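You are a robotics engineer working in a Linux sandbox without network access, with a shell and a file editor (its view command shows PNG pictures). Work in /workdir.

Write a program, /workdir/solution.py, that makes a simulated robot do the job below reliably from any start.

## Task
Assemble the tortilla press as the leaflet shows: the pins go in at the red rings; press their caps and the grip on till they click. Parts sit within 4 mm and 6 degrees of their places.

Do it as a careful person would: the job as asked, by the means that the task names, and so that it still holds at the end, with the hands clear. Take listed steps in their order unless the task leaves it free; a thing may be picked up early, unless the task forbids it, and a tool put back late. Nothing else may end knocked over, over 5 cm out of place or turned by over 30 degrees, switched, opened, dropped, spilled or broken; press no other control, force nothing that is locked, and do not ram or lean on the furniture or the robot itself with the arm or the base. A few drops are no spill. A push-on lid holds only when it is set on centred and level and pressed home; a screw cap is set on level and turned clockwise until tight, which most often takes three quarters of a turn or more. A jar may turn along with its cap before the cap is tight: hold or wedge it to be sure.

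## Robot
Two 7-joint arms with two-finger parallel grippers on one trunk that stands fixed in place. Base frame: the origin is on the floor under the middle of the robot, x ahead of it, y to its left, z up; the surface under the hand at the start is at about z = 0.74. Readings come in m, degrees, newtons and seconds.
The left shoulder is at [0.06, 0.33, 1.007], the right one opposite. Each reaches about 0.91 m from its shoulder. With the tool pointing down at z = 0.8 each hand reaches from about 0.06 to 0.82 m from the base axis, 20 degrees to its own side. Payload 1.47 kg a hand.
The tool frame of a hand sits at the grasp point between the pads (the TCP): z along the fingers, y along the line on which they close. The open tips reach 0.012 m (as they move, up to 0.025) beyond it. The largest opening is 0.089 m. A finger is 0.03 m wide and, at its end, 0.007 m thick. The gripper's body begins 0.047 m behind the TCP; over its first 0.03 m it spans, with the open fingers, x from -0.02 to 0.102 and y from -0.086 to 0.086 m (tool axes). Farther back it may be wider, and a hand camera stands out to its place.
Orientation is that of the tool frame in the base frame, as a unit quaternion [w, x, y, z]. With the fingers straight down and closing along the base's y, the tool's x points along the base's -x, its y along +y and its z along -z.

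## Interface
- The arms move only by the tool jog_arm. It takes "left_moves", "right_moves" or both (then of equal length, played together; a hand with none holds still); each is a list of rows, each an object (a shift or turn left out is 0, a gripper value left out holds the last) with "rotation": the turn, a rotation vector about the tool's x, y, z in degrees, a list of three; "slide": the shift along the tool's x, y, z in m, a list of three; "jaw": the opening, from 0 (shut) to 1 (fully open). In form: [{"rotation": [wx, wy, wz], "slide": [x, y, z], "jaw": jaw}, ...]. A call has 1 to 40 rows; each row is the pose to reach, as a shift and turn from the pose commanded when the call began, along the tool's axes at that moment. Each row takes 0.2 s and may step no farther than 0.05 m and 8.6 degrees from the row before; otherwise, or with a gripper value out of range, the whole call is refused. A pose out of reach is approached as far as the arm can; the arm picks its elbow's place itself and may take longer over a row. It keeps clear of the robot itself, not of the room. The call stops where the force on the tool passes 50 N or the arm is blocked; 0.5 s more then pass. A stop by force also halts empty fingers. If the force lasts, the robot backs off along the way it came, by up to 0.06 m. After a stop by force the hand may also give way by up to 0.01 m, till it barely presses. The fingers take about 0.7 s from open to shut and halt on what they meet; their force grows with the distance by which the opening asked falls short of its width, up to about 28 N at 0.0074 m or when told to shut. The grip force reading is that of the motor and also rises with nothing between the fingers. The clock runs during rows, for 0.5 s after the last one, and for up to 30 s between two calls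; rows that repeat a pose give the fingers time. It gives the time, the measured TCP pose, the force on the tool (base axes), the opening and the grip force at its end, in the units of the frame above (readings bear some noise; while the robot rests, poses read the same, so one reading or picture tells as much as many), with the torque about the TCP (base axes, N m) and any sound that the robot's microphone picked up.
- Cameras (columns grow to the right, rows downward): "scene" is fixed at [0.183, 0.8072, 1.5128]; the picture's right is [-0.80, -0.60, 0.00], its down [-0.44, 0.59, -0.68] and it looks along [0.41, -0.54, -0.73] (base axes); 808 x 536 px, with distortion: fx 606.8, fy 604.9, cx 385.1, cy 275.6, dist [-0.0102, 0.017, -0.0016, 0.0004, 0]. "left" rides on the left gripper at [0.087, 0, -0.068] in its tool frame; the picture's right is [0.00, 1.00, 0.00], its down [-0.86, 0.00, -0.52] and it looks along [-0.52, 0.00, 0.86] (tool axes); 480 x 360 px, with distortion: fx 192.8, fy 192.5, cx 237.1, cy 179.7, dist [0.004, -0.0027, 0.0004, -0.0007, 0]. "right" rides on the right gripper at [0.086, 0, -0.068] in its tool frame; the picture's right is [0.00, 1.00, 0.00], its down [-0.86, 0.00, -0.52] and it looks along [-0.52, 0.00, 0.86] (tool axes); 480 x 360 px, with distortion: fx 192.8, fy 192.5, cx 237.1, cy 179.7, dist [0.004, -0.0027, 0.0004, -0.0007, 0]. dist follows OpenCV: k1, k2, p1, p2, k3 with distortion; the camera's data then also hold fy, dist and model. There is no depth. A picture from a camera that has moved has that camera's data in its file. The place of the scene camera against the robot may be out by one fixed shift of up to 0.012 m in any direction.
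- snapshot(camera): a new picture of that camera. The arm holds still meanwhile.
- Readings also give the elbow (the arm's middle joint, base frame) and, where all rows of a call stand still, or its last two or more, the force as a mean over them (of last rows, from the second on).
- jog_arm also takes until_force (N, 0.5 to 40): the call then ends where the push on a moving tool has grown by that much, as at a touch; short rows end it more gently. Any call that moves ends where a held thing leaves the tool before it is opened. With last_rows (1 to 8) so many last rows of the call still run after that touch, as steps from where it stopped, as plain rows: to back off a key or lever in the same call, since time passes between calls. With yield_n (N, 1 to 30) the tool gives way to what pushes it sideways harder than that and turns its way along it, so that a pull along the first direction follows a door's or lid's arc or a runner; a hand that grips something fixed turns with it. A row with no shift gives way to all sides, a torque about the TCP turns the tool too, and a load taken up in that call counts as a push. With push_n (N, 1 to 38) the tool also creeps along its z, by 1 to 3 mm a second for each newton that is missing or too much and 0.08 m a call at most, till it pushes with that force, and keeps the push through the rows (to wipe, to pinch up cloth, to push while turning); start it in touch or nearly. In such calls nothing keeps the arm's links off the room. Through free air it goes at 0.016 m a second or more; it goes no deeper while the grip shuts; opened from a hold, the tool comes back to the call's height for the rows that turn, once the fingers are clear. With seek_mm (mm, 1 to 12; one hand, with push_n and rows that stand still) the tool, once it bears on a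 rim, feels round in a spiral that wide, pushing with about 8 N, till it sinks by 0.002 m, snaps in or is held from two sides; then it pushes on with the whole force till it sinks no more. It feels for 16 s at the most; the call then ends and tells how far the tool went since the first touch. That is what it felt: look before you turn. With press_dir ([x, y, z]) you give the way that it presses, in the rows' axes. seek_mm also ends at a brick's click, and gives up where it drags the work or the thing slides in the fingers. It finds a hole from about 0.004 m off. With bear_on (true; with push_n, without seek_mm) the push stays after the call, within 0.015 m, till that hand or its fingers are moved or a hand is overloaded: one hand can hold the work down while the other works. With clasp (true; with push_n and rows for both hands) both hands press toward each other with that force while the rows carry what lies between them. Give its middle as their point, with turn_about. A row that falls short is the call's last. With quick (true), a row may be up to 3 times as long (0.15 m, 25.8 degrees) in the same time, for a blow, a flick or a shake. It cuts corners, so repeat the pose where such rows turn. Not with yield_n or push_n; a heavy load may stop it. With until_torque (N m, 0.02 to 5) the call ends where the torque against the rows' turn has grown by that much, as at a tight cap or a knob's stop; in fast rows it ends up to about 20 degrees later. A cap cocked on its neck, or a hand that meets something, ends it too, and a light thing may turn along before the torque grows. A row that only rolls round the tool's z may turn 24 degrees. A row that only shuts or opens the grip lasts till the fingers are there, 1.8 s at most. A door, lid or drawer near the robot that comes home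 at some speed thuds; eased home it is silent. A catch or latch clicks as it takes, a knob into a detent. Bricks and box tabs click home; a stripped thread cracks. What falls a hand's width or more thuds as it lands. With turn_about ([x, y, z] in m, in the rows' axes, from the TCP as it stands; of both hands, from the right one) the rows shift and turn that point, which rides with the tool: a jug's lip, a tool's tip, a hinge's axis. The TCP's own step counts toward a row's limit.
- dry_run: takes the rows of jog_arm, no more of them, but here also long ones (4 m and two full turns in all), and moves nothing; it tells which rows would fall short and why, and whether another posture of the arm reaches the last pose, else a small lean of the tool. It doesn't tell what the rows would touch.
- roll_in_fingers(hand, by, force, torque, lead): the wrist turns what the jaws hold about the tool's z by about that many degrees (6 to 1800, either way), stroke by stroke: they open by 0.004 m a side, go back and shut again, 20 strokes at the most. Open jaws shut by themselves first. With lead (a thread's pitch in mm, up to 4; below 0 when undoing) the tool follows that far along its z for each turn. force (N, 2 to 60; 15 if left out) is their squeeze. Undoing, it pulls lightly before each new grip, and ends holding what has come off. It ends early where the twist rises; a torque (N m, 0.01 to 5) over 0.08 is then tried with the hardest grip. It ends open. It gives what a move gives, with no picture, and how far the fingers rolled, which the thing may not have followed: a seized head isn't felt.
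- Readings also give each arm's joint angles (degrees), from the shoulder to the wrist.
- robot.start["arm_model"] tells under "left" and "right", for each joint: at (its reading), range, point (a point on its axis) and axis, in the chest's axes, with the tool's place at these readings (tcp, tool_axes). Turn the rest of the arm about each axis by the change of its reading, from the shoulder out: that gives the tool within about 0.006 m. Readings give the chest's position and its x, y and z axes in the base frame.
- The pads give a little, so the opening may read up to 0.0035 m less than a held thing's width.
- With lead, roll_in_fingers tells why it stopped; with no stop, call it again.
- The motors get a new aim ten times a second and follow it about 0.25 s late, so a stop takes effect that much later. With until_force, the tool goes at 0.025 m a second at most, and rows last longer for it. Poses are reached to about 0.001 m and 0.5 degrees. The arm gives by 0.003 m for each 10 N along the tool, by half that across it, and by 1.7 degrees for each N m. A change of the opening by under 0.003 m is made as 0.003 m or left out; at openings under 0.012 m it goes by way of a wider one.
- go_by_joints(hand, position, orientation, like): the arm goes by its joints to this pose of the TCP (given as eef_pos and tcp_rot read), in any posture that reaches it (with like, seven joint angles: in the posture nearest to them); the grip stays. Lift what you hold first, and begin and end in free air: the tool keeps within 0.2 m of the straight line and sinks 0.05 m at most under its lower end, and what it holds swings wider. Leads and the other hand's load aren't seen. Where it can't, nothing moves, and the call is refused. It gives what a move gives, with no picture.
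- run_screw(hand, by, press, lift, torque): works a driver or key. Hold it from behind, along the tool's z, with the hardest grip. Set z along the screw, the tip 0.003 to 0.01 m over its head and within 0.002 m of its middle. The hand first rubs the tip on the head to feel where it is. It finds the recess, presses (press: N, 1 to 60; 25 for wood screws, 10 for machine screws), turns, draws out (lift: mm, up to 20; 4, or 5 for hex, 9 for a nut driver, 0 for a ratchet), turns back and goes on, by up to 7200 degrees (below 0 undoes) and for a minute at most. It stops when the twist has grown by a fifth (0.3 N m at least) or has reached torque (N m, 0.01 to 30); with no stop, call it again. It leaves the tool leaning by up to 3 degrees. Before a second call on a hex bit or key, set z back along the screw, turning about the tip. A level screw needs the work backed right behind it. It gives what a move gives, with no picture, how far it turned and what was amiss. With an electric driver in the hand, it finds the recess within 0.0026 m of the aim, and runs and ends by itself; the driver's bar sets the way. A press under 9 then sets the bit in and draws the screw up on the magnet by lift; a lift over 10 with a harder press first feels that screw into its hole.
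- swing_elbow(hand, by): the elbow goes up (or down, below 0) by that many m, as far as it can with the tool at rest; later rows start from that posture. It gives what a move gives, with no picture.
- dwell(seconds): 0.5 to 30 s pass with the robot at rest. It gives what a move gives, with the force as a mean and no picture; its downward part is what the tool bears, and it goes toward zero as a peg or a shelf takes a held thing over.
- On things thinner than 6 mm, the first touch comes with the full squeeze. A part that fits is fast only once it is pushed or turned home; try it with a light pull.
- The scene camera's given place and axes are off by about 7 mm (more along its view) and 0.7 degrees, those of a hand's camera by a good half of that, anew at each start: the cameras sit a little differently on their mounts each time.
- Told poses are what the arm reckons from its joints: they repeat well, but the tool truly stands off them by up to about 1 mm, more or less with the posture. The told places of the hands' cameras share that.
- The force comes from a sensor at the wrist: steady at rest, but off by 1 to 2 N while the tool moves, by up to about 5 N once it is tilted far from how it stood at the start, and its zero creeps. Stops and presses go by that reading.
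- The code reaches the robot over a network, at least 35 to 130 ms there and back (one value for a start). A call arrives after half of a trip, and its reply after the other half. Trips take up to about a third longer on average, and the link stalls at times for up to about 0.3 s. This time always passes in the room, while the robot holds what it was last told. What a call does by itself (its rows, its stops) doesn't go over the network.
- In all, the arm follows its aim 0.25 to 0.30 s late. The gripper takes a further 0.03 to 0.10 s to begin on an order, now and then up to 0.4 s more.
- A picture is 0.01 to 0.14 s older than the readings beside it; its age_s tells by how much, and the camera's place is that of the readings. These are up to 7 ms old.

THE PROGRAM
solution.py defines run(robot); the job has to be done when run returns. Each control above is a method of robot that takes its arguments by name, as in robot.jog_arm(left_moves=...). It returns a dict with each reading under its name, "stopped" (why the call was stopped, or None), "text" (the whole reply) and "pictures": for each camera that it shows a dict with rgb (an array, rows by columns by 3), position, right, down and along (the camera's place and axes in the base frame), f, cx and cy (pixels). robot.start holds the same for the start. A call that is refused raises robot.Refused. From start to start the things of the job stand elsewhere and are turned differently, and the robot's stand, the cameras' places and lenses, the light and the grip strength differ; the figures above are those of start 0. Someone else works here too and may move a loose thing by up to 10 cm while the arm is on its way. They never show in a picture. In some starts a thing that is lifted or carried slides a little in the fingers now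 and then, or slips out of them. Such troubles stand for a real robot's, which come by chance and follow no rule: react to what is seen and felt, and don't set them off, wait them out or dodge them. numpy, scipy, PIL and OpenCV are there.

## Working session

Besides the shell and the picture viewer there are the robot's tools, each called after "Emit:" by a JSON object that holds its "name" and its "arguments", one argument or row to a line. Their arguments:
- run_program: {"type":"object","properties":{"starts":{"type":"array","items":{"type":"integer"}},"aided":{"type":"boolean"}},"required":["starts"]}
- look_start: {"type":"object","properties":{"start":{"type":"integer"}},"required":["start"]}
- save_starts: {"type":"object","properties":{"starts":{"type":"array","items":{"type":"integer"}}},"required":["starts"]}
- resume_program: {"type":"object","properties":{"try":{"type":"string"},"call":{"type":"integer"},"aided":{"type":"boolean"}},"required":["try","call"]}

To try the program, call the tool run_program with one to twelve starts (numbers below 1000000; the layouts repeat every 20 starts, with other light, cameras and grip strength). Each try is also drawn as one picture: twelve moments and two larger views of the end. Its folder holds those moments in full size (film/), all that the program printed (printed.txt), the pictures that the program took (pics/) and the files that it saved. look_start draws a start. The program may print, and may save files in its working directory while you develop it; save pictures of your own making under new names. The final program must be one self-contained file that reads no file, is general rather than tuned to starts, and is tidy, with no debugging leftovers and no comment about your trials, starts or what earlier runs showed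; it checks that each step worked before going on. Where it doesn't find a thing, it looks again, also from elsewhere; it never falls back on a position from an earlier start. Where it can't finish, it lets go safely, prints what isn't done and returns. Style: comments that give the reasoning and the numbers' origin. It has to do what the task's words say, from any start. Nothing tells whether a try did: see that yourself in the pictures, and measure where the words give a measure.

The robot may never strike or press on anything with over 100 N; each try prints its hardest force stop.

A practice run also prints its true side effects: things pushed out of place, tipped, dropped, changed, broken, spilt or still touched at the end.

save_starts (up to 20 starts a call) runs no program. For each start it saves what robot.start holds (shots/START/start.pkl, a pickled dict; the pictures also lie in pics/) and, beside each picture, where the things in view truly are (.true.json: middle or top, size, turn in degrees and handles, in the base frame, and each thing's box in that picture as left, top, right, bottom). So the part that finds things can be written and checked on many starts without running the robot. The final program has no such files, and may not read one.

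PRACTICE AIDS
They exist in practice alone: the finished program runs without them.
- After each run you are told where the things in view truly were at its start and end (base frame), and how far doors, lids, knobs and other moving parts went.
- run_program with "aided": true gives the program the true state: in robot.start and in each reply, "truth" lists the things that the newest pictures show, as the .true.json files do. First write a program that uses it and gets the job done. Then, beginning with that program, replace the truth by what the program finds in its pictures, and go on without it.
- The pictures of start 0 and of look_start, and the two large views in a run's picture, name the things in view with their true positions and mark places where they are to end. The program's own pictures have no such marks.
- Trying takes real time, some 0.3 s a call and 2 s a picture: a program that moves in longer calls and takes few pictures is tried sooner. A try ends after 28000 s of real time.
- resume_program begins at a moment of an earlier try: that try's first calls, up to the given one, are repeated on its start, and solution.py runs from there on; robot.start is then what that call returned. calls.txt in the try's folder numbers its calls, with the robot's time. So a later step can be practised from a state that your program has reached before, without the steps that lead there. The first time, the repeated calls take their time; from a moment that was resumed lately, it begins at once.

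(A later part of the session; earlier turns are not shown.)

```bash
cd /workdir && grep -n -i -E "start [0-9]|trial|run 0|earlier run|debug|DEV|TODO|truth|pickle|open\(|imwrite|time\.sleep|showed|observed|was seen" solution.py; echo ---; grep -n "print(" solution.py; echo ---; python -m pyflakes solution.py 2>/dev/null; sed -n 120,620p solution.py
```

```text
1510:    def into_open(self, part):
1532:            return self.into_open(part), False
1555:        leg = self.into_open(part)
1971:        plan = self.planner.into_open(part)
---
2345:                print(f"{seat.name}: {setback}")
2388:                print(f"straightening: {setback}")
2415:        print(f"stopped: {trouble!r}")
2418:    print("The press is assembled." if straight else "Not done: " + ", ".join(left))
---
        self.planes = np.vstack(planes)
        self.first_plane = np.cumsum([0] + [len(p) for p in planes[:-1]])
        rows = [row for index, hull in enumerate(hulls) for row in self._edges(hull, index, spacing)]
        for centre, normal, diameter in circles:
            across = np.cross(normal, UP)
            for angle in np.arange(16) * np.pi / 8:
                out = UP * np.cos(angle) + across * np.sin(angle)
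                rows.append(np.r_[(centre + out * diameter / 2) * MM, np.cross(normal, out),
                                  normal, normal, 1, diameter * MM * np.pi / 16, -1])
        rows = np.array(rows)
        self.points, self.tangents, self.normal_a, self.normal_b = np.split(rows[:, :12], 4, axis=1)
        self.sharp, self.lengths, self.solid_of = rows[:, 12] > 0, rows[:, 13], rows[:, 14].astype(int)
        # An evenly spread rank for each point, to thin them out in far views (golden ratio steps).
        self.rank = np.arange(len(rows)) * 0.618034 % 1

    @staticmethod
    def _edges(hull, index, spacing):
        for facet, corners in enumerate(hull.simplices):
            for opposite, neighbour in enumerate(hull.neighbors[facet]):
                a, b = hull.equations[facet, :3], hull.equations[neighbour, :3]
                if neighbour < facet or a @ b > 0.9995:
                    continue
                start, end = hull.points[np.delete(corners, opposite)]
                length = norm(end - start)
                count = max(1, int(length / spacing))
                sharp = a @ b < 0.85  # facets of round parts show only on the outline
                for share in (np.arange(count) + 0.5) / count:
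                    yield np.r_[start + share * (end - start), (end - start) / length, a, b, sharp,
                                length / count, index]

    def distance(self, points):
        """Distance of points from the shape, negative inside; beside a corner it errs low."""
        heights = points @ self.planes[:, :3].T + self.planes[:, 3]
        return np.maximum.reduceat(heights, self.first_plane, axis=-1).min(-1)

    def near(self, points, within):
        """Like distance, but only up to `within`, which spares the work for far points."""
        close = ((points > self.low - within) & (points < self.high + within)).all(-1)
        result = np.full(close.shape, within)
        if close.any():
            result[close] = np.minimum(self.distance(points[close]), within)
        return result

    def hides(self, eye, points, grown=0.0):
        """Whether the line from each point to the eye passes through the shape."""
        height = points @ self.planes[:, :3].T + self.planes[:, 3] - grown
        rate = (eye - points) @ self.planes[:, :3].T
        crossing = -height / np.where(rate == 0, 1e-12, rate)
        enter = np.maximum.reduceat(np.where(rate < 0, crossing, 0), self.first_plane, axis=1)
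        leave = np.minimum.reduceat(np.where(rate < 0, 1, crossing), self.first_plane, axis=1)
        return (np.maximum(enter, 0) < np.minimum(leave, 1)).any(1)


def gap(shape, pose, obstacles, within=0.03):
    """The least distance between a shape and (shape, pose) obstacles, counted up to `within`."""
    least = within
    for other, other_pose in obstacles:
        relative = inv(other_pose) @ pose
        corners = carry(relative, shape.corners)
        if (corners.min(0) > other.high + within).any() or (corners.max(0) < other.low - within).any():
            continue
        least = min(least, other.near(np.vstack([corners, carry(relative, shape.points)]), within).min(),
                    shape.near(carry(inv(relative), other.points), within).min())
    return least


def corner_gaps(shape, poses, obstacles, within=0.01):
    """A quick, hopeful version of gap for many poses at once, from the shape's corners alone."""
    corners = carry(poses, shape.corners)
    low, high = corners.reshape(-1, 3).min(0, initial=9), corners.reshape(-1, 3).max(0, initial=-9)
    least = np.full(poses.shape[:-2], within)
    for other, pose in obstacles:
        span = carry(pose, other.corners)
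        if (span.min(0) < high + within).all() and (span.max(0) > low - within).all():
            least = np.minimum(least, other.near(carry(inv(pose), corners), within).min(-1))
    return least


def cheapest(costs, extra, limit=np.inf, slack=0.0):
    """The least sum of a table of costs and a slow `extra(*index) -> (cost, result)`, and its result.

    Once there is a result, entries that could beat it by no more than `slack` are passed over.
    """
    best = limit, None
    for flat in np.argsort(costs, axis=None):
        index = np.unravel_index(flat, costs.shape)
        if costs[index] + slack * (best[1] is not None) >= best[0]:
            break
        cost, result = extra(*index)
        if costs[index] + cost < best[0]:
            best = costs[index] + cost, result
    return best

# ------------------------------------------------------------------------------------------ models
# All dimensions were measured on pictures of the parts and of the gripper, taken from many sides.

OPEN = 0.089  # largest opening
PAD_HALF_WIDTH, PAD_LENGTH, PAD_THICKNESS = 14.8, 38, 7.4
# The told place of either hand camera in its tool frame (picture right, down, along).
TOLD_MOUNT = twist(np.array([0.0866, 0, -0.0679, -0.4259, -0.4262, 1.5286]))


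def tip_reach(opening):
    """How far the fingertips stand beyond the TCP: they swing on 55 mm links, 12 mm when open."""
    return (12 + np.sqrt(55 ** 2 - (opening / MM / 2 - 9) ** 2) - 42.04) * MM


@lru_cache(maxsize=None)
def _hand_shape(millimetres, with_camera):
    tip, y, x = tip_reach(millimetres * MM) / MM, millimetres / 2, PAD_HALF_WIDTH
    root = tip - PAD_LENGTH
    solids = [box((-20, 20), (-50, 50), (-47, -80))]
    for k in (1, -1):
        solids += [box((-x, x), (k * y, k * (y + PAD_THICKNESS)), (tip, root)),
                   box((-10, 10), (k * y, k * (y + 11.5)), (tip - 12, root)),
                   np.vstack([box((-17, 17), (k * y, k * (y + 17)), (root, -60)),
                              box((-17, 17), (k * (y + 42),), (root - 18, -60))])]
    if with_camera:
        solids += [np.vstack([box((-20, 20), (-50, 50), (-80,)), box((-42, 42), (-52, 52), (-110, -170))]),
                   rod([(-300, 104), (-170, 104)], 8, axis=2),
                   np.vstack([box((65, 115), (-25, 25), (-52, -105)), box((30,), (-12, 12), (-130, -150))])]
    return Shape(solids, spacing=6 * MM)


def hand_shape(opening, with_camera=True):
    """Fingers, links and body in the tool frame; with the camera also the wrist."""
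    return _hand_shape(int(round(np.clip(opening, 0, OPEN) / MM)), with_camera)


class Pinch:
    """Two opposite faces that the pads can take: the frame's y is the line of closing."""

    def __init__(self, pose, width, half_x, half_z, slides):
        self.pose, self.width, self.slides = pose, width * MM, slides
        self.face = box(np.arange(1 - half_x, half_x, 2), (0,), np.linspace(-0.9, 0.9, 7) * half_z)
        self.most_covered = min(1, PAD_HALF_WIDTH / half_x)


class Kind:
    """What is known about one sort of part.

    outlines: for the search, (poses in which it can lie on a level, height, rectangles of its top view);
              the first pose is the usual one, and the others come about only by a fall
    turns:    angles by which an outline is ambiguous
    bore:     where along x its mouth is, and how wide
    nose:     how many of its solids, the last ones, tell its front from its back
    symmetry: the least turn that leaves it looking the same
    """

    def __init__(self, shape, colour, outlines=(), turns=(0,), pinches=(), bore=None, nose=0, symmetry=np.eye(4)):
        self.shape, self.colour, self.outlines = shape, colour, outlines
        self.turns, self.pinches, self.bore = turns, pinches, bore
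        self.symmetries = [np.linalg.matrix_power(symmetry, k) for k in range(8)]
        self.nose = Part("nose", Kind(Shape(shape.solids[-nose:], spacing=2 * MM), colour)) if nose else None
        self.body = Shape(shape.solids[:-nose], spacing=1) if nose else None
        self.steel = (shape.solid_of == 1) & (colour == "grey")  # the edge points of a pin's shaft
        # Points well inside the solids: wherever they are seen, the part's colour must show.
        middles = np.array([solid.mean(0) for solid in shape.solids])
        keep = (shape.solid_of >= 0) & (shape.rank < 150 / len(shape.rank))
        self.inside = 0.6 * shape.points[keep] + 0.4 * middles[shape.solid_of[keep]]


# The press frame has its origin on the bench under the middle of the plate, x toward the red
# rings and y toward the short posts. Both bores are given as (y, z).
LID_BORE, LEVER_BORE = (116.5, 54.8), (-117.2, 91.2)
POST_INNER, POST_OUTER, POST_NEAR, POST_FAR = 19.6, 41.4, 97, 137
PLATE_TOP, LID_SEAT, RING = 28.9, 29.9, 33  # rounded edges make the plate look lower than it is
RIB_TOP, LID_HOLE = 46.0, (116.3, 24.3)  # in the lid's frame: origin under the middle of its plate
LEVER_HALF, LEVER_HIGH, LEVER_HOLE = 97, 27.5, (-79.4, 14.2)  # origin under the middle of the bar
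PEG_END = 126
HEAD_HALF, PIN_END = 8.3, 107  # pins, caps and the grip point along x, the way that they go on
CAP_HALF, CAP_DEPTH = 9.3, 13
GRIP_HALF = 34.9


def post_outline(side, bore):
    """One post as a solid and its circles; both bores lie 20 mm under the tops of their posts."""
    (y, z), end = bore, np.sign(bore[0])
    solid = box((side * POST_INNER, side * POST_OUTER), (end * POST_NEAR, end * POST_FAR), (4, z + 19.5))
    circles = [(np.array([side * POST_OUTER, y, z]), (side, 0, 0), 11),
               (np.array([side * POST_INNER, y, z]), (-side, 0, 0), 11)]
    return solid, circles + [(np.array([POST_OUTER, y, z]), (1, 0, 0), RING)] * (side > 0)


def landmark_kinds(bore):
    """What a hand sees past its load at either end of a bore: the red ring, and the far post."""
    ring = rod([(POST_OUTER - 0.2, RING), (POST_OUTER, RING)], 32, at=(0, *bore))
    post, holes = post_outline(-1, bore)
    return Kind(Shape([ring], post_outline(1, bore)[1][:1]), "red"), Kind(Shape([post], holes), "brown")


def base_kind():
    solids, circles, pinches = [box((-94.6, 94.6), (-94.6, 94.6), (4, PLATE_TOP))], [], []
    for bore in (LID_BORE, LEVER_BORE):
        end = np.sign(bore[0])
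        solids.append(box((-POST_INNER, POST_INNER), (end * POST_NEAR, end * POST_FAR), (4, 27.2)))
        for side in (1, -1):
            solid, its_circles = post_outline(side, bore)
            solids.append(solid)
            circles += its_circles
            # To slide the base, the pads take the top 30 mm of a post across its 40 mm side.
            pinches.append(Pinch(frame(*solid.mean(0)[:2], solid[:, 2].max() - 15 * MM), 40, 11, 15, (0,)))
    outline = ([np.eye(4)], PLATE_TOP, [(-95, 95, -95, 95), (-41, 41, -137, 137)])
    return Kind(Shape(solids, circles), "brown", [outline], (0, 90, 180, 270), pinches, nose=2)


def lid_kind():
    half = 17.7
    shape = Shape([box((-94.5, 94.5), (-94.5, 94.5), (0, 16.6)),
                   box((-half, half), (-84.5, 98), (16.6, RIB_TOP)),
                   box((-half, half), (99.3, 135), (5, RIB_TOP))],
                  [(np.array([k * half, *LID_HOLE]), (k, 0, 0), 11) for k in (1, -1)])
    # The tongue puts the centre of mass 9 mm off the middle of the plate.
    pinch = Pinch(frame(0, 9 * MM, 32 * MM, yaw=90), 2 * half, 15, 14, (0,))
    outline = ([np.eye(4)], 17, [(-95, 95, -95, 95), (-18, 18, 95, 135)])
    return Kind(shape, "tan", [outline], (0, 90, 180, 270), [pinch], nose=1)


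def lever_kind():
    half, middle = 17.8, LEVER_HOLE[1]
    shape = Shape([box((-half, half), (-LEVER_HALF, LEVER_HALF), (0, LEVER_HIGH)),
                   rod([(LEVER_HALF, 11.6), (PEG_END - 4, 11.6), (PEG_END, 8)], 16, 1, (0, 0, middle))],
                  [(np.array([k * half, *LEVER_HOLE]), (k, 0, 0), 11) for k in (1, -1)])
    pinches = [Pinch(frame(0, 3 * MM, 14 * MM, yaw=90), 2 * half, 94, 13, range(-30, 61, 15))]
    pinches.append(Pinch(frame(0, 3 * MM, 14 * MM, yaw=90, roll=90), LEVER_HIGH, 94, 17, (-15, 0, 15)))
    rests = [np.eye(4), frame(-middle * MM, 0, half * MM, pitch=90)]
    outline = (rests, 20, [(-18, 18, -97, 97), (-6, 6, 97, 126)])
    return Kind(shape, "tan", [outline], (0, 180), pinches, nose=1, symmetry=frame(z=2 * middle * MM, pitch=180))


def flats(width, half_length, slides, rolls=(0,)):
    """Pinches on opposite flats of an octagon that lies along x; a flat is 0.414 widths wide."""
    return [Pinch(frame(roll=roll), width, half_length, 0.207 * width, slides) for roll in rolls]


def pin_kind():
    shape = Shape([rod([(-HEAD_HALF, 21), (HEAD_HALF, 21)], 8),
                   rod([(HEAD_HALF, 9.9), (PIN_END - 5, 9.9), (PIN_END, 5.6)], 16)], spacing=3 * MM)
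    # It lies level in its rest; on the bench it dips by (21 - 9.9) / 2 over its shaft's length.
    rectangles = [(-8, 8, -10, 10), (8, 106, -5, 5)]
    outlines = [([frame(z=11 * MM, pitch=3.4)], 9, rectangles), ([frame(z=20.3 * MM)], 20, rectangles)]
    return Kind(shape, "grey", outlines, (0,), flats(21, HEAD_HALF, range(-15, 16, 3)), symmetry=frame(roll=45))


def cap_kind():
    shape = Shape([rod([(-CAP_HALF - 1.5, 18), (-CAP_HALF, 21), (CAP_HALF, 21)], 8)], spacing=2.5 * MM)
    rests = [frame(z=10.5 * MM), frame(z=CAP_HALF * MM, pitch=90), frame(z=(CAP_HALF + 1.5) * MM, pitch=-90)]
    pinches = flats(21, CAP_HALF, range(-15, 16, 3), (0, 45, 90, 135))
    pinches.append(Pinch(frame(x=-0.7 * MM, yaw=90), 2 * CAP_HALF + 1.5, 8, 8, (-5, 0, 5)))
    outline = (rests, 11, [(-11, 11, -11, 11)])
    return Kind(shape, "dark", [outline], range(0, 180, 30), pinches, (CAP_HALF, 10.3), symmetry=frame(roll=45))


def grip_kind():
    shape = Shape([rod([(-GRIP_HALF, 17), (6 - GRIP_HALF, 24.6), (GRIP_HALF, 24.6)], 8)], spacing=3 * MM)
    outline = ([frame(z=12.5 * MM)], 13, [(-35, 35, -13, 13)])
    pinches = flats(24.9, GRIP_HALF, range(-15, 16, 5))
    return Kind(shape, "red", [outline], (0, 180), pinches, (GRIP_HALF, 14), symmetry=frame(roll=45))


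def rest_kind():
    shape = Shape([box((k * 22, k * 30), (-41.8, 41.8), (0, 20.8)) for k in (1, -1)])
    return Kind(shape, "tan")


class Part:
    """One thing on the bench."""

    def __init__(self, name, kind):
        self.name, self.kind, self.shape = name, kind, kind.shape
        self.pose = self.last_pose = self.seat = None
        self.glimpse = None  # the place that best matched its outline in the last search
        self.front_known = False  # from afar, the two ends of most parts look alike
        self.fallen = False  # if so it may stand on end, or lie tilted on something
        # While it is held: by which hand, the tool's pose in the part's frame, the width, and whence.
        self.hand = self.grasp = self.width = self.origin = None

    @property
    def upended(self):
        """Whether it stands on its end or, the lever, on its side."""
        return abs(self.pose[2, 0]) > 0.8

# ------------------------------------------------------------------------------------------ vision

class Camera:
    """What has been learnt about one hand camera: its offset from the told place, and its colours."""

    def __init__(self):
        self.offset = np.eye(4)
        self.wood = np.zeros(3)


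class View:
    """One picture, with the hands that were in the way when it was taken."""

    def __init__(self, picture, camera, opening, other_hand=None):
        self.camera = camera
        self.image = cv2.GaussianBlur(picture["rgb"].astype(np.float32), (0, 0), 0.6)
        axes = np.c_[picture["right"], picture["down"], picture["along"]]
        self.told = pose_of(picture["position"], Rotation.from_matrix(axes))
        self.tool = self.told @ inv(TOLD_MOUNT)
        self.focal = np.array([picture["f"], picture.get("fy", picture["f"])])
        self.centre = np.array([picture["cx"], picture["cy"]])
        self.distortion = picture.get("dist", (0,) * 5)
        self.hands = [(hand_shape(opening, False), self.tool)] + ([other_hand] if other_hand else [])
        self.height, self.width = self.image.shape[:2]

    @property
    def pose(self):
        return self.told @ self.camera.offset

    @property
    def eye(self):
        return self.pose[:3, 3]

    def moved(self, tool, other_hands):
        """The same camera at another tool pose with the jaws open, to tell what it would show."""
        view = copy.copy(self)
        view.told, view.hands = tool @ TOLD_MOUNT, [(hand_shape(OPEN, False), tool)] + other_hands
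        return view

    def pixels(self, points):
        local = carry(inv(self.pose), points)
        x, y = (np.clip(local[..., i] / np.maximum(local[..., 2], 1e-3), -2, 2) for i in (0, 1))
        k1, k2, p1, p2, k3 = self.distortion
        r2 = x * x + y * y
        radial = 1 + r2 * (k1 + r2 * (k2 + r2 * k3))
        return np.stack([x * radial + 2 * p1 * x * y + p2 * (r2 + 2 * x * x),
                         y * radial + p1 * (r2 + 2 * y * y) + 2 * p2 * x * y], -1) * self.focal + self.centre

    def shows(self, points, obstacles):
        """Which points are in the picture and not hidden; the gripper's body fills the last rows."""
        pixels = self.pixels(points)
        seen = ((pixels > 4) & (pixels < (self.width - 5, 0.89 * self.height))).all(-1)
        for (shape, pose), grown in [(h, 1.2 * MM) for h in self.hands] + [(o, 0) for o in obstacles]:
            if seen.any():
                back = inv(pose)
                seen[seen] = ~shape.hides(carry(back, self.eye), carry(back, points[seen]), grown)
        return seen

    def uncovered(self, covers=()):
        """A mask of the picture without the hands and the (shape, pose) `covers`."""
        mask = np.zeros((self.height, self.width), np.uint8)
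        mask[2:int(0.89 * self.height), 2:-2] = 1
        for shape, pose in self.hands + list(covers):
            for solid in shape.solids:
                corners = carry(pose, solid)
                if carry(inv(self.pose), corners)[:, 2].min() > 0.01:
                    cv2.fillConvexPoly(mask, cv2.convexHull(self.pixels(corners).astype(np.int32)), 0)
        return cv2.erode(mask, np.ones((5, 5), np.uint8))

    @cached_property
    def tints(self):
        """Log red/green, log green/blue and log green: a colour cast only adds a constant to them."""
        logs = np.log(self.image + 8)
        return np.dstack([logs[..., 0] - logs[..., 1], logs[..., 1] - logs[..., 2], logs[..., 1]])

    def likeness(self, colour, pixels):
        """How much the picture has the named colour at these pixels (0 to 1), against the bench's wood.

        The limits lie halfway between the values that the materials show under different lights.
        """
        red, yellow, bright = np.moveaxis(sample(self.tints, pixels) - self.camera.wood, -1, 0)
        not_green = ramp(red, -0.42, -0.3)
        grey = ramp(red + yellow, -0.1, -0.25) * not_green
        if colour == "wood":
            return ramp(np.abs(red), 0.12, 0.07) * ramp(np.abs(yellow), 0.14, 0.08) * ramp(bright, -0.9, -0.6)
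        if colour == "tan":
            return ramp(yellow + 0.2 * np.maximum(bright, 0), 0.04, 0.1) * ramp(red - yellow, 0.1, 0.03)
        if colour == "brown":
            return ramp(red - yellow / 2, 0.08, 0.17) * ramp(red - 2 * yellow, 0.8, 0.6)
        if colour == "red":
            return ramp(red - 2 * yellow, 0.5, 0.8)
        if colour == "dark":
            black = ramp(bright, -0.7, -1) * ramp(red, 0.1, 0)
            return np.maximum(grey * ramp(bright, 0.2, -0.05), black * not_green)
        if colour == "white":
            return grey * ramp(bright, 0.0, 0.15)
        if colour == "steel":
            return grey * ramp(bright, -1.3, -0.9)
        return grey

    def may_be(self, colour, pixels):
        """Like likeness, but in some lights the tan parts can hardly be told from the bench."""
        return np.maximum(self.likeness(colour, pixels), 0.45 * self.likeness("wood", pixels) * (colour == "tan"))


def sample(image, pixels, interpolation=cv2.INTER_LINEAR):
    pixels = pixels.astype(np.float32)
    return cv2.remap(image, pixels[..., 0], pixels[..., 1], interpolation, borderMode=cv2.BORDER_REPLICATE)


def scan_lines(view, points, tangents, reach):
    """Lines across model edges, `reach` pixels each way in half pixels.

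    Also returns the edges' directions, and how far each moves along its line per metre of its point.
    """
    pixels = view.pixels(points)
    along = unit(view.pixels(points + tangents * 1e-4) - pixels)
    across = np.c_[-along[:, 1], along[:, 0]]
    rates = ((view.pixels(points + 1e-5 * np.eye(3)[:, None]) - pixels) * across).sum(2).T / 1e-5
    return pixels[:, None] + np.arange(-reach, reach + 0.01, 0.5)[:, None] * across[:, None], along, rates


def edge_profiles(view, points, tangents, reach, by_hue=None):
    """The rates of some edges, and along each scan the contrast (0 if no edge) and the exact offset.

    Edges marked `by_hue` ignore brightness: the highlight on a steel shaft outshines its outline.
    """
    line, along, rates = scan_lines(view, points, tangents, reach + 1)
    profile = sum(sample(view.image, line + k * along[:, None], cv2.INTER_CUBIC) for k in (-1.3, 0, 1.3)) / 3
    if by_hue is not None:
        hue = 700 * profile[by_hue] / (profile[by_hue].sum(2, keepdims=True) + 30)
        profile[by_hue] = hue - hue.mean(2, keepdims=True)
    slope = norm(profile[:, 2:] - profile[:, :-2], axis=2)
    before, middle, after = slope[:, :-2], slope[:, 1:-1], slope[:, 2:]
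    peak = (middle >= before) & (middle > after)
    between_steps = 0.25 * (before - after) / np.minimum(before - 2 * middle + after, -1e-6)
    return rates, peak * middle, np.arange(-reach, reach + 0.01, 0.5) + peak * between_steps


def nearest_edges(contrast, exact, reach):
    """Pick one edge from each scan: any clear one will do, so contrast counts little above 25."""
    merit = np.minimum(contrast, 25 + 0.1 * contrast) * np.exp(-(exact / reach) ** 2)
    best = np.arange(len(merit)), merit.argmax(1)
    return exact[best], contrast[best]


def visible_edges(view, shape, pose, obstacles, creases=True):
    """Indices of the outline and crease points that the view shows, about 3 pixels apart or more."""
    rays = carry(inv(pose), view.eye) - shape.points
    toward = unit(rays)
    a, b = (toward * shape.normal_a).sum(1), (toward * shape.normal_b).sum(1)
    edge = ((a > 0) != (b > 0)) | (creases & shape.sharp & (np.minimum(a, b) > 0.15))
    length = shape.lengths * norm(np.cross(toward, shape.tangents), axis=1) * view.focal[0] / norm(rays, axis=1)
    index = np.flatnonzero(edge & (shape.rank < length / 3))
    lifted = shape.points[index] + 1.5 * MM * toward[index]  # so that an edge does not hide itself
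    return index[view.shows(carry(pose, lifted), [(shape, pose)] + obstacles)]


def scan_part(view, part, pose, index, reach):
    """The scans across a part's edges, with their rates by the part's pose and the camera's offset."""
    local = part.shape.points[index]
    points = carry(pose, local)
    tangents = part.shape.tangents[index] @ pose[:3, :3].T
    rates, *scans = edge_profiles(view, points, tangents, reach, part.kind.steel[index])
    in_part, in_camera = rates @ pose[:3, :3], rates @ view.pose[:3, :3]
    by_pose = np.c_[in_part, np.cross(local, in_part)]
    by_camera = -np.c_[in_camera, np.cross(carry(inv(view.pose), points), in_camera)]
    return scans, by_pose, by_camera


def colour_steps(view, part, pose, index, reach):
    """Along each scan, how much more of the part's colour lies just inside than just outside."""
    shape, turn = part.shape, pose[:3, :3].T
    line, _, rates = scan_lines(view, carry(pose, shape.points[index]), shape.tangents[index] @ turn, reach + 2)
    colour = np.where(part.kind.steel[index, None], *(view.likeness(c, line) for c in ("steel", part.kind.colour)))
    colour = cv2.blur(colour.astype(np.float32), (5, 1))
    outward = np.sign((rates * ((shape.normal_a + shape.normal_b)[index] @ turn)).sum(1))
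    return (colour[:, :-8] - colour[:, 8:]) * outward[:, None]


def in_place(offsets, contrast, reach):
    """1 for a clear edge just where the model has it, less for faint ones and for outliers."""
    return ramp(contrast, 3, 13) / (1 + (offsets / (0.3 * reach)) ** 2) ** 2


def edge_equations(view, part, pose, index, reach):
    """Residuals, weights and rates for a least-squares step."""
    scans, by_pose, by_camera = scan_part(view, part, pose, index, reach)
    offsets, contrast = nearest_edges(*scans, reach)
    # Edges are good to 0.4 pixel, but the errors along one part are worth only some 60 independent ones.
    weights = in_place(offsets, contrast, reach) / 0.4 ** 2 * min(1, 60 / len(index))
    return offsets, weights, by_pose, by_camera


def spread(pose, about, millimetres, degrees):
    """A pose's likely errors along and round the axes of `about`, as six columns in its own axes."""
    relative = inv(pose) @ about
    turn, place = relative[:3, :3], relative[:3, 3]
    adjoint = np.block([[turn, np.cross(place, turn.T).T], [np.zeros((3, 3)), turn]])
    return adjoint * np.r_[np.multiply(millimetres, MM), np.radians(degrees)]


def on_level(pose):
    """The spread for a part that lies on something level: free to slide and turn, not to tip."""
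    return spread(pose, frame(*pose[:3, 3]), (9, 9, 0.3), (0.1, 0.1, 7))


def vote_pose(part, pose, errors, view, obstacles):
    """Try a grid over the three largest of the `errors`, and take the pose with most edges in place."""
    for scale in (1, 0.25):
        index = visible_edges(view, part.shape, pose, obstacles)
        if len(index) < 8:
            break
        index = index[::len(index) // 150 + 1]
        effect = scan_part(view, part, pose, index, 1)[1] @ errors * scale
        loosest = np.argsort(np.abs(effect).mean(0))[3:]
        grid = box(*[np.linspace(-1000, 1000, 13)] * 3)
        moves = grid @ effect[:, loosest].T
        reach = int(min(np.abs(moves).max(), 50)) + 2
```

```bash
cd /workdir && sed -n 620,1150p solution.py
```

```text
        reach = int(min(np.abs(moves).max(), 50)) + 2
        contrast = scan_part(view, part, pose, index, reach)[0][0]
        width = max(1.5, np.abs(effect[:, loosest]).mean() / 4)  # in half pixels; bridges the grid's steps
        votes = cv2.GaussianBlur(ramp(contrast, 5, 20).astype(np.float32), (0, 1), width) * 2.5 * width
        votes = np.minimum(votes, 1) ** 2
        rim = np.isin(index, visible_edges(view, part.shape, pose, obstacles, creases=False))
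        votes += rim[:, None] * colour_steps(view, part, pose, index, reach)
        slots = np.clip((2 * (moves + reach)).round().astype(int), 0, votes.shape[1] - 1)
        # By their leverage, the few points on a bar's ends get as much say as the many on its sides.
        effect = effect[:, loosest]
        say = (effect @ inv(effect.T @ effect + 0.25 * np.eye(3)) * effect).sum(1) / 3
        score = votes[np.arange(len(index)), slots] @ say - 0.01 * (grid ** 2).sum(1)
        pose = pose @ twist(errors[:, loosest] @ grid[score.argmax()] * scale)
    return pose


def fit_pose(part, start, errors, views, obstacles):
    """Move the model from `start` until its edges lie on those in the views: vote, then Gauss-Newton."""
    prior = inv(errors @ errors.T)
    pose = vote_pose(part, start, errors, views[0], obstacles)
    for round_, reach in enumerate((3, 3, 2, 1.5, 1.5)):
        if round_ % 3 == 0:
            shown = [visible_edges(view, part.shape, pose, obstacles) for view in views]
        matrix, vector = prior.copy(), -prior @ untwist(inv(start) @ pose)
        for view, index in zip(views, shown):
            if len(index):
                offsets, weights, rates, _ = edge_equations(view, part, pose, index, reach)
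                matrix += rates.T @ (rates * weights[:, None])
                vector += rates.T @ (weights * offsets)
        pose = pose @ twist(np.linalg.solve(matrix, vector))
    return pose


def agreement(part, pose, views, obstacles):
    """How well the views bear out a pose (0 to 1): edges in place, times colour in place.

    The long edges of a bar still fit when it has slid along itself, so the edges that fix x and
    those that fix y are counted apart, and the worse of the two has half the say.
    """
    hits, shares, colours = [], [], []
    for view in views:
        index = visible_edges(view, part.shape, pose, obstacles, creases=False)  # in shade, creases vanish
        if len(index):
            scans, rates, _ = scan_part(view, part, pose, index, 3)
            offsets, contrast = nearest_edges(*scans, 3)
            # A steel shaft mirrors the bench along its sides, and so looks up to a pixel slimmer.
            hits.append(in_place(offsets / (1 + part.kind.steel[index]), contrast, 3))
            shares.append(unit(rates[:, :3])[:, :2] ** 2)
        inside = carry(pose, part.kind.inside)
        inside = inside[view.shows(inside, obstacles)]
        if len(inside):
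            colours.append(view.may_be(part.kind.colour, view.pixels(inside)[None])[0])
    if not colours or sum(map(len, hits)) < 8:
        return 0.0
    hits, shares = np.concatenate(hits), np.vstack(shares)
    worse = ((hits @ shares + hits.mean()) / (shares.sum(0) + 1)).min()
    return float(np.sqrt(hits.mean() * worse) * ramp(np.concatenate(colours).mean(), 0.15, 0.6))


class StrayEdges:
    """The edges of a colour in a view that none of the known things accounts for, sorted into 12 directions."""

    def __init__(self, view, colour, things):
        self.view = view
        image = cv2.GaussianBlur(view.image, (0, 0), 0.7)
        dx, dy = cv2.Sobel(image, -1, 1, 0), cv2.Sobel(image, -1, 0, 1)
        # Sobel gives 8 times the slope: these limits keep the creases of a wooden part and drop its grain.
        edges = cv2.Canny(dx.astype(np.int16), dy.astype(np.int16), 16, 32, L2gradient=True)
        doubled = cv2.GaussianBlur(np.dstack([(dy * dy - dx * dx).sum(2), -2 * (dx * dy).sum(2)]), (0, 0), 1.5)
        pixels = np.dstack(np.meshgrid(np.arange(view.width), np.arange(view.height)))
        coloured = cv2.medianBlur((view.may_be(colour, pixels) > 0.4).astype(np.uint8), 5)
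        rows, columns = np.nonzero(edges * view.uncovered() * cv2.dilate(coloured, np.ones((7, 7), np.uint8)))
        found = np.array([(heading(doubled[rows, columns]) / 30).round().astype(int) % 12, rows, columns])
        known = [self.cells(shape, pose, visible_edges(view, shape, pose, things)) for shape, pose in things]
        found = found[:, self.distances(np.hstack(known))[tuple(found)] > 3.5]
        self.nearest = np.where(view.uncovered(), self.distances(found), np.nan)

    def cells(self, shape, poses, index):
        """Direction, row and column of a shape's edge points."""
        pixels, ahead = (self.view.pixels(carry(poses, shape.points[index] + step * shape.tangents[index]))
                         for step in (0, MM))
        return np.array([(heading(ahead - pixels) / 15).round() % 12,
                         np.clip(pixels[..., 1], 0, self.view.height - 1).round(),
                         np.clip(pixels[..., 0], 0, self.view.width - 1).round()], int)

    def distances(self, cells):
        """For each direction and pixel, how far it is to one of the cells with that direction or the next."""
        free = np.ones((12, self.view.height, self.view.width), np.uint8)
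        free[tuple(cells)] = 0
        free &= np.roll(free, 1, axis=0) & np.roll(free, -1, axis=0)
        return np.array([cv2.distanceTransform(layer, cv2.DIST_L2, 3) for layer in free])

    def support(self, shape, poses, blur):
        """For a stack of poses, the share of a shape's edges that have a stray one within about `blur` pixels."""
        index = np.flatnonzero(shape.rank < 80 / len(shape.rank))
        eyes = carry(inv(poses), self.view.eye[None])[:, 0]
        a, b = (eyes @ normals[index].T > (shape.points * normals).sum(1)[index]
                for normals in (shape.normal_a, shape.normal_b))
        weights = ((a != b) | (a & shape.sharp[index])) * shape.lengths[index]
        hits = np.exp(-(self.nearest[tuple(self.cells(shape, poses, index))] / blur) ** 2)
        return (np.nan_to_num(hits, nan=0.15) * weights).sum(1) / weights.sum(1)  # what is hidden counts as chance


def bore_shade(part, pose, view, obstacles):
    """How much darker than its rim the middle of the front face is (log ratio), or None if it is hidden."""
    half, diameter = part.kind.bore
    middle, rim = (carry(pose, rod([(half, size)], 12)) for size in (0.45 * diameter, diameter + 4))
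    if unit(carry(inv(pose), view.eye))[0] < 0.35 or view.shows(np.vstack([middle, rim]), obstacles).mean() < 0.8:
        return None
    grey = view.image.mean(2)
    inner, outer = (np.median(sample(grey, view.pixels(points)[None])) for points in (middle, rim))
    return float(np.log((outer + 4) / (inner + 4)))


def calibrate_on_fingers(views):
    """Shift a camera until the outline of its own open fingers is where the pictures have it.

    The told place is several millimetres out. The fingers are black, so the brightest value of each
    pixel over all views gives them the best contrast.
    """
    view, camera = views[0], views[0].camera
    image, view.image = view.image, np.max([v.image for v in views], axis=0)
    x, y, tip = PAD_HALF_WIDTH, OPEN / MM / 2 - 0.1, 10.7  # the rounded tip looks 1.3 mm short
    back = y + PAD_THICKNESS
    lines = (((-x, y, tip - 3), (-x, y, tip - 33), 14, (0, -1, 0)),
             ((3 - x, y, tip), (x - 5, y, tip), 8, (0, -1, 0)),
             ((x, y + 2.5, tip), (x, back - 1.5, tip), 4, (0, 0, 1)),
             ((x, back, tip - 2), (x, back, tip - 11), 6, (0, 1, 0)))
    rows = np.array([np.array([point * MM, unit(np.subtract(end, start)), outward]) * (1, k, 1)
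                     for k in (1, -1) for start, end, count, outward in lines
                     for point in np.linspace(start, end, count)])
    points = carry(view.tool, rows[:, 0])
    tangents, outward = (rows[:, i] @ view.tool[:3, :3].T for i in (1, 2))
    pixels = view.pixels(points)
    across = unit(view.pixels(points + tangents * 1e-4) - pixels)[:, ::-1] * (-1, 1)
    across *= np.sign(((view.pixels(points + outward * 1e-4) - pixels) * across).sum(1))[:, None]
    # First a plain search over 16 mm each way, for dark inside the outline and bright outside.
    shifts = box(*[np.linspace(-16, 16, 27)] * 3)
    moved = view.pixels(points - shifts[:, None] @ view.pose[:3, :3].T)
    shade = cv2.GaussianBlur(np.log(view.image.mean(2) + 20), (0, 0), 1.2)
    step = np.clip(sample(shade, moved + 1.5 * across) - sample(shade, moved - 1.5 * across), -0.5, 0.5)
    camera.offset = camera.offset @ frame(*shifts[step.mean(1).argmax()])
    for reach in (3, 2, 1.5, 1.5):
        rates, *scans = edge_profiles(view, points, tangents, reach)
        offsets, contrast = nearest_edges(*scans, reach)
        weights = (contrast > 12) / (1 + (offsets / (0.3 * reach)) ** 2)
        shift = np.linalg.lstsq(-rates @ view.pose[:3, :3] * weights[:, None], offsets * weights, rcond=None)
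        camera.offset = camera.offset @ frame(*shift[0])
    view.image = image


def calibrate_on_parts(parts, views):
    """Fit the cameras' offsets and the parts' poses to all the views at once.

    The fingers have fixed where each camera sees its TCP, to under a millimetre; what is left is
    mainly a turn about that point, which the task puts at some tenths of a degree.
    """
    cameras = list({id(view.camera): view.camera for view in views}.values())
    starts = [part.pose for part in parts] + [camera.offset for camera in cameras]
    spreads = [on_level(part.pose) for part in parts]
    spreads += [spread(TOLD_MOUNT, np.eye(4), (0.3,) * 3, (0.5,) * 3) for _ in cameras]
    priors = [inv(errors @ errors.T) for errors in spreads]
    poses = list(starts)
    for reach in (7, 6, 5, 4, 3, 3, 2, 2, 1.5):
        matrix, vector = np.zeros((6 * len(poses),) * 2), np.zeros(6 * len(poses))
        for k, (start, pose, prior) in enumerate(zip(starts, poses, priors)):
            matrix[6 * k:6 * k + 6, 6 * k:6 * k + 6] = prior
            vector[6 * k:6 * k + 6] = -prior @ untwist(inv(start) @ pose)
        for view, (k, part) in itertools.product(views, enumerate(parts)):
            index = visible_edges(view, part.shape, part.pose, [(p.shape, p.pose) for p in parts if p != part])
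            if len(index):
                offsets, weights, *rates = edge_equations(view, part, part.pose, index, reach)
                c = len(parts) + cameras.index(view.camera)
                slots, rates = np.r_[6 * k:6 * k + 6, 6 * c:6 * c + 6], np.hstack(rates)
                matrix[np.ix_(slots, slots)] += rates.T @ (rates * weights[:, None])
                vector[slots] += rates.T @ (weights * offsets)
        poses = [pose @ twist(step) for pose, step in zip(poses, np.linalg.solve(matrix, vector).reshape(-1, 6))]
        for part, pose in zip(parts, poses):
            part.pose = pose
        for camera, pose in zip(cameras, poses[len(parts):]):
            camera.offset = pose


# A plan of all that the arms can reach, for the search: rows run along x, columns along y.
CELL = 2.5 * MM
PLAN = np.dstack(np.meshgrid(np.arange(0.25, 1.05, CELL), np.arange(-0.55, 0.8, CELL), indexing="ij"))


def cell_of(points):
    return (points[..., :2] - PLAN[0, 0]) / CELL


def read_plan(layer, points):
    cells = np.clip(cell_of(points).round().astype(int), 0, np.subtract(PLAN.shape[:2], 1))
    return layer[cells[..., 0], cells[..., 1]]


def plan_view(views, colour, heights, covers=()):
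    """The views' likeness to a colour (or with None their tints), laid on a surface of given heights.

    Hands and the (shape, pose) `covers` are left out. Near, steep views count most. Returns the
    mean and where there is one.
    """
    points = np.dstack([PLAN, np.broadcast_to(heights, PLAN.shape[:2])])
    total = weight = 0
    for view in views:
        pixels = view.pixels(points)
        share = sample(view.uncovered(covers), pixels, cv2.INTER_NEAREST) / norm(points - view.eye, axis=2) ** 3
        layer = view.likeness(colour, pixels) if colour else sample(view.tints, pixels)
        total = total + share[..., None] * np.atleast_3d(layer)
        weight = weight + share
    return np.squeeze(total / np.maximum(weight, 1e-9)[..., None]).astype(np.float32), weight > 0


def learn_wood(views):
    """Take the bench's colour in one camera, whatever its cast: the median round the tint that covers most of it."""
    tints, seen = plan_view(views, None, BENCH)
    tints = tints[seen & (PLAN[..., 0] > 0.4) & (PLAN[..., 0] < 0.8) & (tints[..., 2] > 4)]
    steps = np.arange(-0.3, 0.8, 0.02)
    counts = cv2.GaussianBlur(np.histogram2d(*tints[:, :2].T, steps)[0], (0, 0), 2)
    commonest = steps[list(np.unravel_index(counts.argmax(), counts.shape))]
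    alike = (np.abs(tints[:, :2] - commonest) < (0.1, 0.14)).all(1)
    views[0].camera.wood = np.median(tints[alike], axis=0).astype(np.float32)


def outline_matches(layer, rectangles, allowed, count):
    """The best (score, cell, yaw) for an outline: the colour inside it, less that in a band round it."""
    corners = [box((x0, x1), (y0, y1), (0,)) for x0, x1, y0, y1 in rectangles]
    radius = norm(np.vstack(corners), axis=1).max()
    half = int(radius / CELL) + 6
    best, best_yaw = np.full(layer.shape, -1, np.float32), np.zeros(layer.shape)
    for yaw in np.arange(0, 360, 4 if radius > 0.05 else 10):
        inner = np.zeros((2 * half + 1,) * 2, np.uint8)
        for rectangle in corners:
            cells = carry(frame(yaw=yaw), rectangle)[:, 1::-1] / CELL + half
            cv2.fillConvexPoly(inner, cv2.convexHull((16 * cells).astype(np.int32)), 1, shift=4)
        band = cv2.dilate(inner, np.ones((9, 9), np.uint8)) - inner
        score = cv2.filter2D(layer, -1, (inner / inner.sum() - band / band.sum()).astype(np.float32))
        best_yaw[score > best] = yaw
        best = np.maximum(best, score)
    best[~allowed] = -1
    matches = []
    for _ in range(count):
        cell = np.unravel_index(best.argmax(), best.shape)
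        if best[cell] > 0.15:
            matches.append((best[cell], cell, best_yaw[cell]))
        best[norm(PLAN - PLAN[cell], axis=2) < max(0.02, radius / 4)] = -1
    return matches


# ------------------------------------------------------------------------------------------- world

# In a good view a true pose reaches an agreement of 0.5 to 0.9, and a false one seldom passes 0.35.
# A grazing view past the fingers gives less, and can only bear out a pose that is already known.
SURE, CONVINCING, FAIR = 0.55, 0.4, 0.25
PLAIN = 0.12  # signs for a part's front: a nose or a bore in view gives over 0.2, and chance under 0.1


class World:
    """Where everything is, as far as the pictures have shown it."""

    def __init__(self):
        pin, cap = pin_kind(), cap_kind()
        self.base, self.lid = Part("base", base_kind()), Part("lid", lid_kind())
        self.lever, self.grip = Part("lever", lever_kind()), Part("grip", grip_kind())
< truncated lines 266-285 >
..., np.ones((5, 5), np.uint8))
            patches = cv2.findContours(mask, cv2.RETR_EXTERNAL, cv2.CHAIN_APPROX_SIMPLE)[0]
            large = [p for p in patches if cv2.contourArea(p) >= share * max(map(cv2.contourArea, patches))]
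            return cv2.convexHull(np.vstack(large)) if large else None

        def depth_in(mask):
            return cv2.distanceTransform(np.pad(mask, 1), cv2.DIST_L2, 5)[1:-1, 1:-1] * CELL

        wood = plan_view(views, "wood", BENCH)[0] > 0.5
        bench = hull_of(wood, 0.15)  # the base may cut the bare wood in two
        if bench is None:
            raise Setback("the bench is not to be seen")
        top = cv2.fillConvexPoly(np.zeros(PLAN.shape[:2], np.uint8), bench, 1)
        # A pipe runs up the back wall and stands 0.08 m into the bench: keep in front of that.
        wall = PLAN[bench[:, 0, 1].max(), 0, 0] - 0.085
        self.room[1:] = [(Shape([box((0, 300), (-800, 1000), (0, 800))], spacing=1), frame(wall, 0, BENCH))]
        sheet = hull_of((plan_view(views, "white", BENCH)[0] > 0.5) & (PLAN[..., 0] > wall - 0.3))
        if sheet is not None:
            # The leaflet's foot is the longest side of the white patch that faces the robot.
            ends = cv2.approxPolyDP(sheet, 2, True)[:, 0, ::-1] * CELL + PLAN[0, 0]
            sides = [(a, b) for a, b in zip(ends, np.roll(ends, 1, axis=0))
                     if abs(b[0] - a[0]) < 0.6 * abs(b[1] - a[1]) and a[0] + b[0] < 2 * ends[:, 0].mean()]
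            if sides:
                a, b = sorted(max(sides, key=lambda side: norm(side[1] - side[0])), key=lambda end: end[1])
                half = norm(b - a) / MM / 2
                span = (min(-half, half - 420) if half < 180 else -half) - 10, max(half, 420 - half) + 10
                # It is an A3 sheet, 265 mm high, that leans back by at least 100 mm.
                wedge = np.vstack([box((0, 250), span, (0,)), box((100, 130), span, (270,))])
                pose = frame(*(a + b) / 2, BENCH, heading(b - a) - 90)
                self.room.append((Shape([wedge], spacing=0.02), pose))
        points = np.dstack([PLAN, np.full(PLAN.shape[:2], BENCH + 0.002)])
        for shape, pose in self.room[1:]:
            top[shape.distance(carry(inv(pose), points)) < 0] = 0
        self.inland = depth_in(top)
        self.bare = depth_in(top & cv2.medianBlur(wood.astype(np.uint8), 9))  # the median drops plank joints

    def relief(self, part):
        """The height of what a part could lie on, over the plan."""
        heights = np.full(PLAN.shape[:2], BENCH, np.float32)
        solids = [carry(other.pose, solid) for other in (self.base, self.lid, self.lever)
                  if other.pose is not None and other is not part and not other.hand
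                  for solid in other.shape.solids]
        for solid in sorted(solids, key=lambda corners: corners[:, 2].max()):
            outline = cv2.convexHull(cell_of(solid)[:, ::-1].round().astype(np.int32))
            cv2.fillConvexPoly(heights, outline, float(solid[:, 2].max()))
        return heights

    def riders(self, part, pose):
        """The parts that would go along with `part` to a new pose, and where they would be."""
        if part is not self.base:
            return {}
        return {rider: pose @ inv(part.pose) @ rider.pose for rider in self.mounted if not rider.hand}

    def put(self, part, pose):
        for moved, its_pose in {part: pose, **self.riders(part, pose)}.items():
            moved.pose = moved.last_pose = its_pose

    def nose_fit(self, part, pose, views):
        """How well the nose alone agrees; the whole of a part fits nearly as well the wrong way round."""
        kind = part.kind
        return agreement(kind.nose, pose, views, self.things(part) + [(kind.body, pose)]) if kind.nose else 0.0

    def best_fit(self, part, guesses, views, errors=on_level, count=3):
        """Fit from each guess, in the `count` views that show it best; the best (agreement, pose)."""
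        results = [(0.0, 0.0, None)]
        for guess in guesses:
            riders = self.riders(part, guess)
            others = self.things(part, *riders) + [(rider.shape, pose) for rider, pose in riders.items()]
            inside = carry(guess, part.kind.inside)
            worth = [view.shows(inside, others).mean() ** 2 / norm(view.eye - guess[:3, 3]) for view in views]
            chosen = [views[k] for k in np.argsort(worth)[::-1][:count] if worth[k] > 0]
            if chosen:
                pose = fit_pose(part, guess, errors(guess), chosen, others)
                fit = agreement(part, pose, chosen, others)
                bonus = 0.5 * self.nose_fit(part, pose, views) if len(guesses) > 1 else 0
                results.append((fit + bonus, fit, pose))
        return max(results, key=lambda result: result[0])[1:]

    def refit(self, part, guess, views, firm, loose):
        """Fit with small errors, unless the views plainly say that the part has shifted by large ones."""
        near = self.best_fit(part, [guess], views, lambda _: firm)
        far = self.best_fit(part, [guess], views, lambda _: loose) if near[0] < SURE else near
        if far[1] is not None and far[0] < SURE and apart(guess, far[1])[0] > 4 * MM:  # it may be farther still
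            far = max(far, self.best_fit(part, [far[1]], views, lambda _: loose), key=lambda result: result[0])
        return far if far[0] > max(near[0] + 0.08, FAIR) else near

    def search(self, part, views, count=3, least=CONVINCING):
        """Find a loose part anywhere on the bench, with at least that agreement. Returns whether it was found."""
        if not views:
            return False
        kind, family = part.kind, {"grey": "dark"}
        outlines, colour = kind.outlines, kind.colour
        if part is self.base and self.lid in self.mounted:  # the lid hides the base's plate
            outlines, colour = [([np.eye(4)], PLATE_TOP + 17, self.lid.kind.outlines[0][2])], "tan"
        others = [other for other in self.parts if other is not part and other.pose is not None
                  and not (part is self.base and other in self.mounted)]
        alike = [(other.shape, other.pose) for other in others
                 if family.get(other.kind.colour, other.kind.colour) == family.get(colour, colour)]
        relief = self.relief(part) if part is not self.base else np.full(PLAN.shape[:2], BENCH)
        candidates = []
        for rests, height, rectangles in outlines:
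            layer = plan_view(views, colour, relief + height * MM, alike)[0]
            for score, cell, yaw in outline_matches(layer, rectangles, self.inland > 0.005, 8):
                # Other kits lie about at the far ends of the bench; this one is laid out round its base.
                stray = 0 if self.base.pose is None else ramp(norm(PLAN[cell] - self.base.pose[:2, 3]), 0.42, 0.55)
                guesses = [frame(*PLAN[cell], relief[cell], yaw + turn) @ rest
                           for turn in kind.turns for rest in (rests if part.fallen else rests[:1])]
                candidates.append((score * (1 - 0.3 * stray), 0.25 * stray, guesses))
        candidates.sort(key=lambda candidate: -candidate[0])
        part.glimpse = candidates[0][2][0][:3, 3] if candidates else None
        best, found, leading = least, None, 0
        for score, doubt, guesses in candidates:
            if score < leading * (0.85 if best > SURE else 0.6):
                break
            fit, pose = self.best_fit(part, guesses, views, count=count)
            fit -= doubt
            middle = carry(pose, part.kind.inside.mean(0)) if fit > best else None
            if fit > best and all(other.shape.distance(carry(inv(other.pose), middle)) > 0 for other in others):
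                best, found, leading = fit, pose, score
        if found is not None:
            self.put(part, found)
            part.front_known = part in self.pins
        return found is not None

    def recognise(self, part, views):
        """Measure a loose part where it is thought to be, or else search the views for it."""
        fit, pose = self.best_fit(part, [] if part.pose is None else [part.pose], views)
        unmoved = fit > FAIR and apart(part.pose, pose)[0] < 4 * MM
        front_known = part.front_known
        doubtful = fit < SURE and not (unmoved and part.fallen)  # the search knows only level poses
        if doubtful and self.search(part, views, least=max(CONVINCING, fit + 0.1)):
            # From above, a cap may fit better turned a quarter; the low views that found its bore know better.
            if not (unmoved and front_known and part in self.caps and apart(part.pose, pose)[0] < 4 * MM):
                return True
            part.front_known = True
        if fit > CONVINCING or unmoved:
            self.put(part, pose)
        return fit > CONVINCING or unmoved

    def find_fallen(self, part, views, reach, least):
        """Find a part that fell within about `reach` of its last pose, however it lies, with at least that agreement.

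        Poses are drawn at random and let down until they touch something. The 300 with the most edges
        in place then each take the best of some small changes, round by round, and the worse ones drop out.
        """
        if len(views) < 2:
            return False
        chance, size = np.random.default_rng(0), part.shape.high - part.shape.low
        edges = [StrayEdges(view, part.kind.colour, self.things(part)) for view in views]
        middle = frame(*part.shape.low + size / 2)
        scales = np.r_[1, 1, 1, 2 / np.sqrt(size @ size - size ** 2)]  # such turns move its corners as the shifts do

        def varied(poses, count, by):
            changes = twist(chance.normal(size=(count * len(poses), 6)) * by * scales).reshape(count, -1, 4, 4)
            return poses @ middle @ changes @ inv(middle)

        def support(table, blur):
            return np.array([np.mean([stray.support(part.shape, row, blur) for stray in edges], 0) for row in table])

        poses = varied(np.tile(part.last_pose, (300, 1, 1)), 200, reach)
        points = carry(poses, np.vstack([part.shape.corners, part.kind.inside[::4]]))
        poses[..., 2, 3] += (read_plan(self.relief(part), points) - points[..., 2]).max(-1)
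        poses = poses.reshape(-1, 4, 4)[np.argsort(-support(poses, 6), axis=None)[:300]]
        for change, count in ((5, 200), (4, 150), (3, 100), (3, 80), (2, 60), (2, 40), (1, 20), (1, 4)):
            table = np.vstack([poses[None], varied(poses, 6000 // len(poses), change * MM)])
            scores = support(table, change + 1)
            poses = table[scores.argmax(0), np.arange(len(poses))][np.argsort(-scores.max(0))[:count]]
        # In their own seats the edges of the lid and the lever run along known ones, and so are not stray.
        poses = [*poses, *(part.seat.target() @ frame(yaw=turn) for turn in (0, 180) if part.kind.nose)]
        fit, pose = self.best_fit(part, poses, views, lambda guess: spread(guess, guess, (3, 3, 3), (4, 4, 4)))
        fit += self.nose_fit(part, pose, views) / 4 if fit else 0
        if fit > least:
            # Of the poses that look the same, take the most upright; on its side, the top faces the way it rolled.
            top = UP + 0.3 * unit((pose @ middle - part.last_pose @ middle)[:3, 3] * (1, 1, 0))
            self.put(part, max((pose @ turn for turn in part.kind.symmetries), key=lambda same: same[:3, 2] @ top))
            part.front_known = part in self.pins
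        return fit > least

    def front_signs(self, part, view):
        """Fit a part both ways round. Returns the agreement, both poses, and the signs for the first (+).

        The lid is told by its tongue and the lever by its peg. A cap or the grip has a chamfer at its
        rear, and a shade at its front: 0.9 or more in a cap's bore, about 0.4 in the grip's, and under
        0.25 on a closed end. A cap is as wide as it is long, so other headings are tried for it too.
        """
        turns = (0, 45, -45, 90) if part in self.caps else (0,)
        fit, pose = self.best_fit(part, [part.pose @ frame(yaw=turn) for turn in turns], [view])
        turned_fit, turned = self.best_fit(part, [] if pose is None else [pose @ frame(yaw=180)], [view])
        if max(fit, turned_fit) < (FAIR if part.fallen and part.kind.nose else CONVINCING) or turned is None:
            return 0.0, None, None, 0.0
        if part.kind.nose:
            signs = self.nose_fit(part, pose, [view]) - self.nose_fit(part, turned, [view])
        else:
            shade = bore_shade(part, pose, view, self.things(part))
            signs = fit - turned_fit + (0 if shade is None else shade / 2 - 0.15)
        return max(fit, turned_fit), pose, turned, signs

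    def take_stock(self, views):
        """Measure or find all loose parts, and the pin rest."""
        for part in self.parts:
            if part not in self.mounted and not part.hand:
                self.recognise(part, views)
        # The rest lies under the middle of a pin's shaft, 27 mm to one side.
        guesses = [frame(*carry(pin.pose, np.array([55, side, 0]) * MM)[:2], BENCH, heading(pin.pose[:, 0]))
                   for pin in self.pins if pin.pose is not None and pin not in self.mounted and not pin.hand
                   for side in (27, -27)]
        fit, pose = self.best_fit(self.rest, guesses, views)
        if fit > FAIR or self.rest.pose is None:
            self.rest.pose = pose

# -------------------------------------------------------------------------------------------- arms

FINGERS_DOWN = np.diag([-1.0, 1, -1, 1])  # with the camera looking along x


def tool_at(place, spin=0.0, lean=(0.0, 0.0)):
    """A tool pose: fingers down, the camera facing `spin`, then leant by a rotation vector's x and y."""
    turn = Rotation.from_rotvec([*lean, 0], degrees=True) * Rotation.from_euler("z", spin, degrees=True)
    return pose_of(place, turn) @ FINGERS_DOWN


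def spin_and_lean(tool):
    fingers = tool[:3, 2]
    lean = unit(np.cross(-UP, fingers))[:2] * np.degrees(np.arccos(np.clip(-fingers[2], -1, 1)))
    return heading((inv(tool_at((0, 0, 0), 0, lean)) @ tool)[:, 0] * (1, -1, 1, 1)), lean


def shoulder(hand):
    return np.array([0.06, 0.33 * SIDE[hand], 1.007])


def posture(hand, tools):
    """Estimate the shoulder-to-wrist distance, the last joint's angle, the wrist and the raised elbow.

    Lengths are those of robot.start["arm_model"]: upper arm 0.298, forearm 0.351 with its axis 13
    degrees off that line, and the wrist 0.247 behind the TCP and 0.076 beside the tool's axis.
    """
    axis = tools[..., :3, 2]
    flange = tools[..., :3, 3] - 0.247 * axis - shoulder(hand)

    def across(vector):
        return vector - (vector * axis).sum(-1, keepdims=True) * axis

    def rising(vector, pitch):
        return np.concatenate([unit(vector[..., :2]) * np.cos(pitch), np.sin(pitch)], -1)

    outward = offset = unit(across(flange))
```

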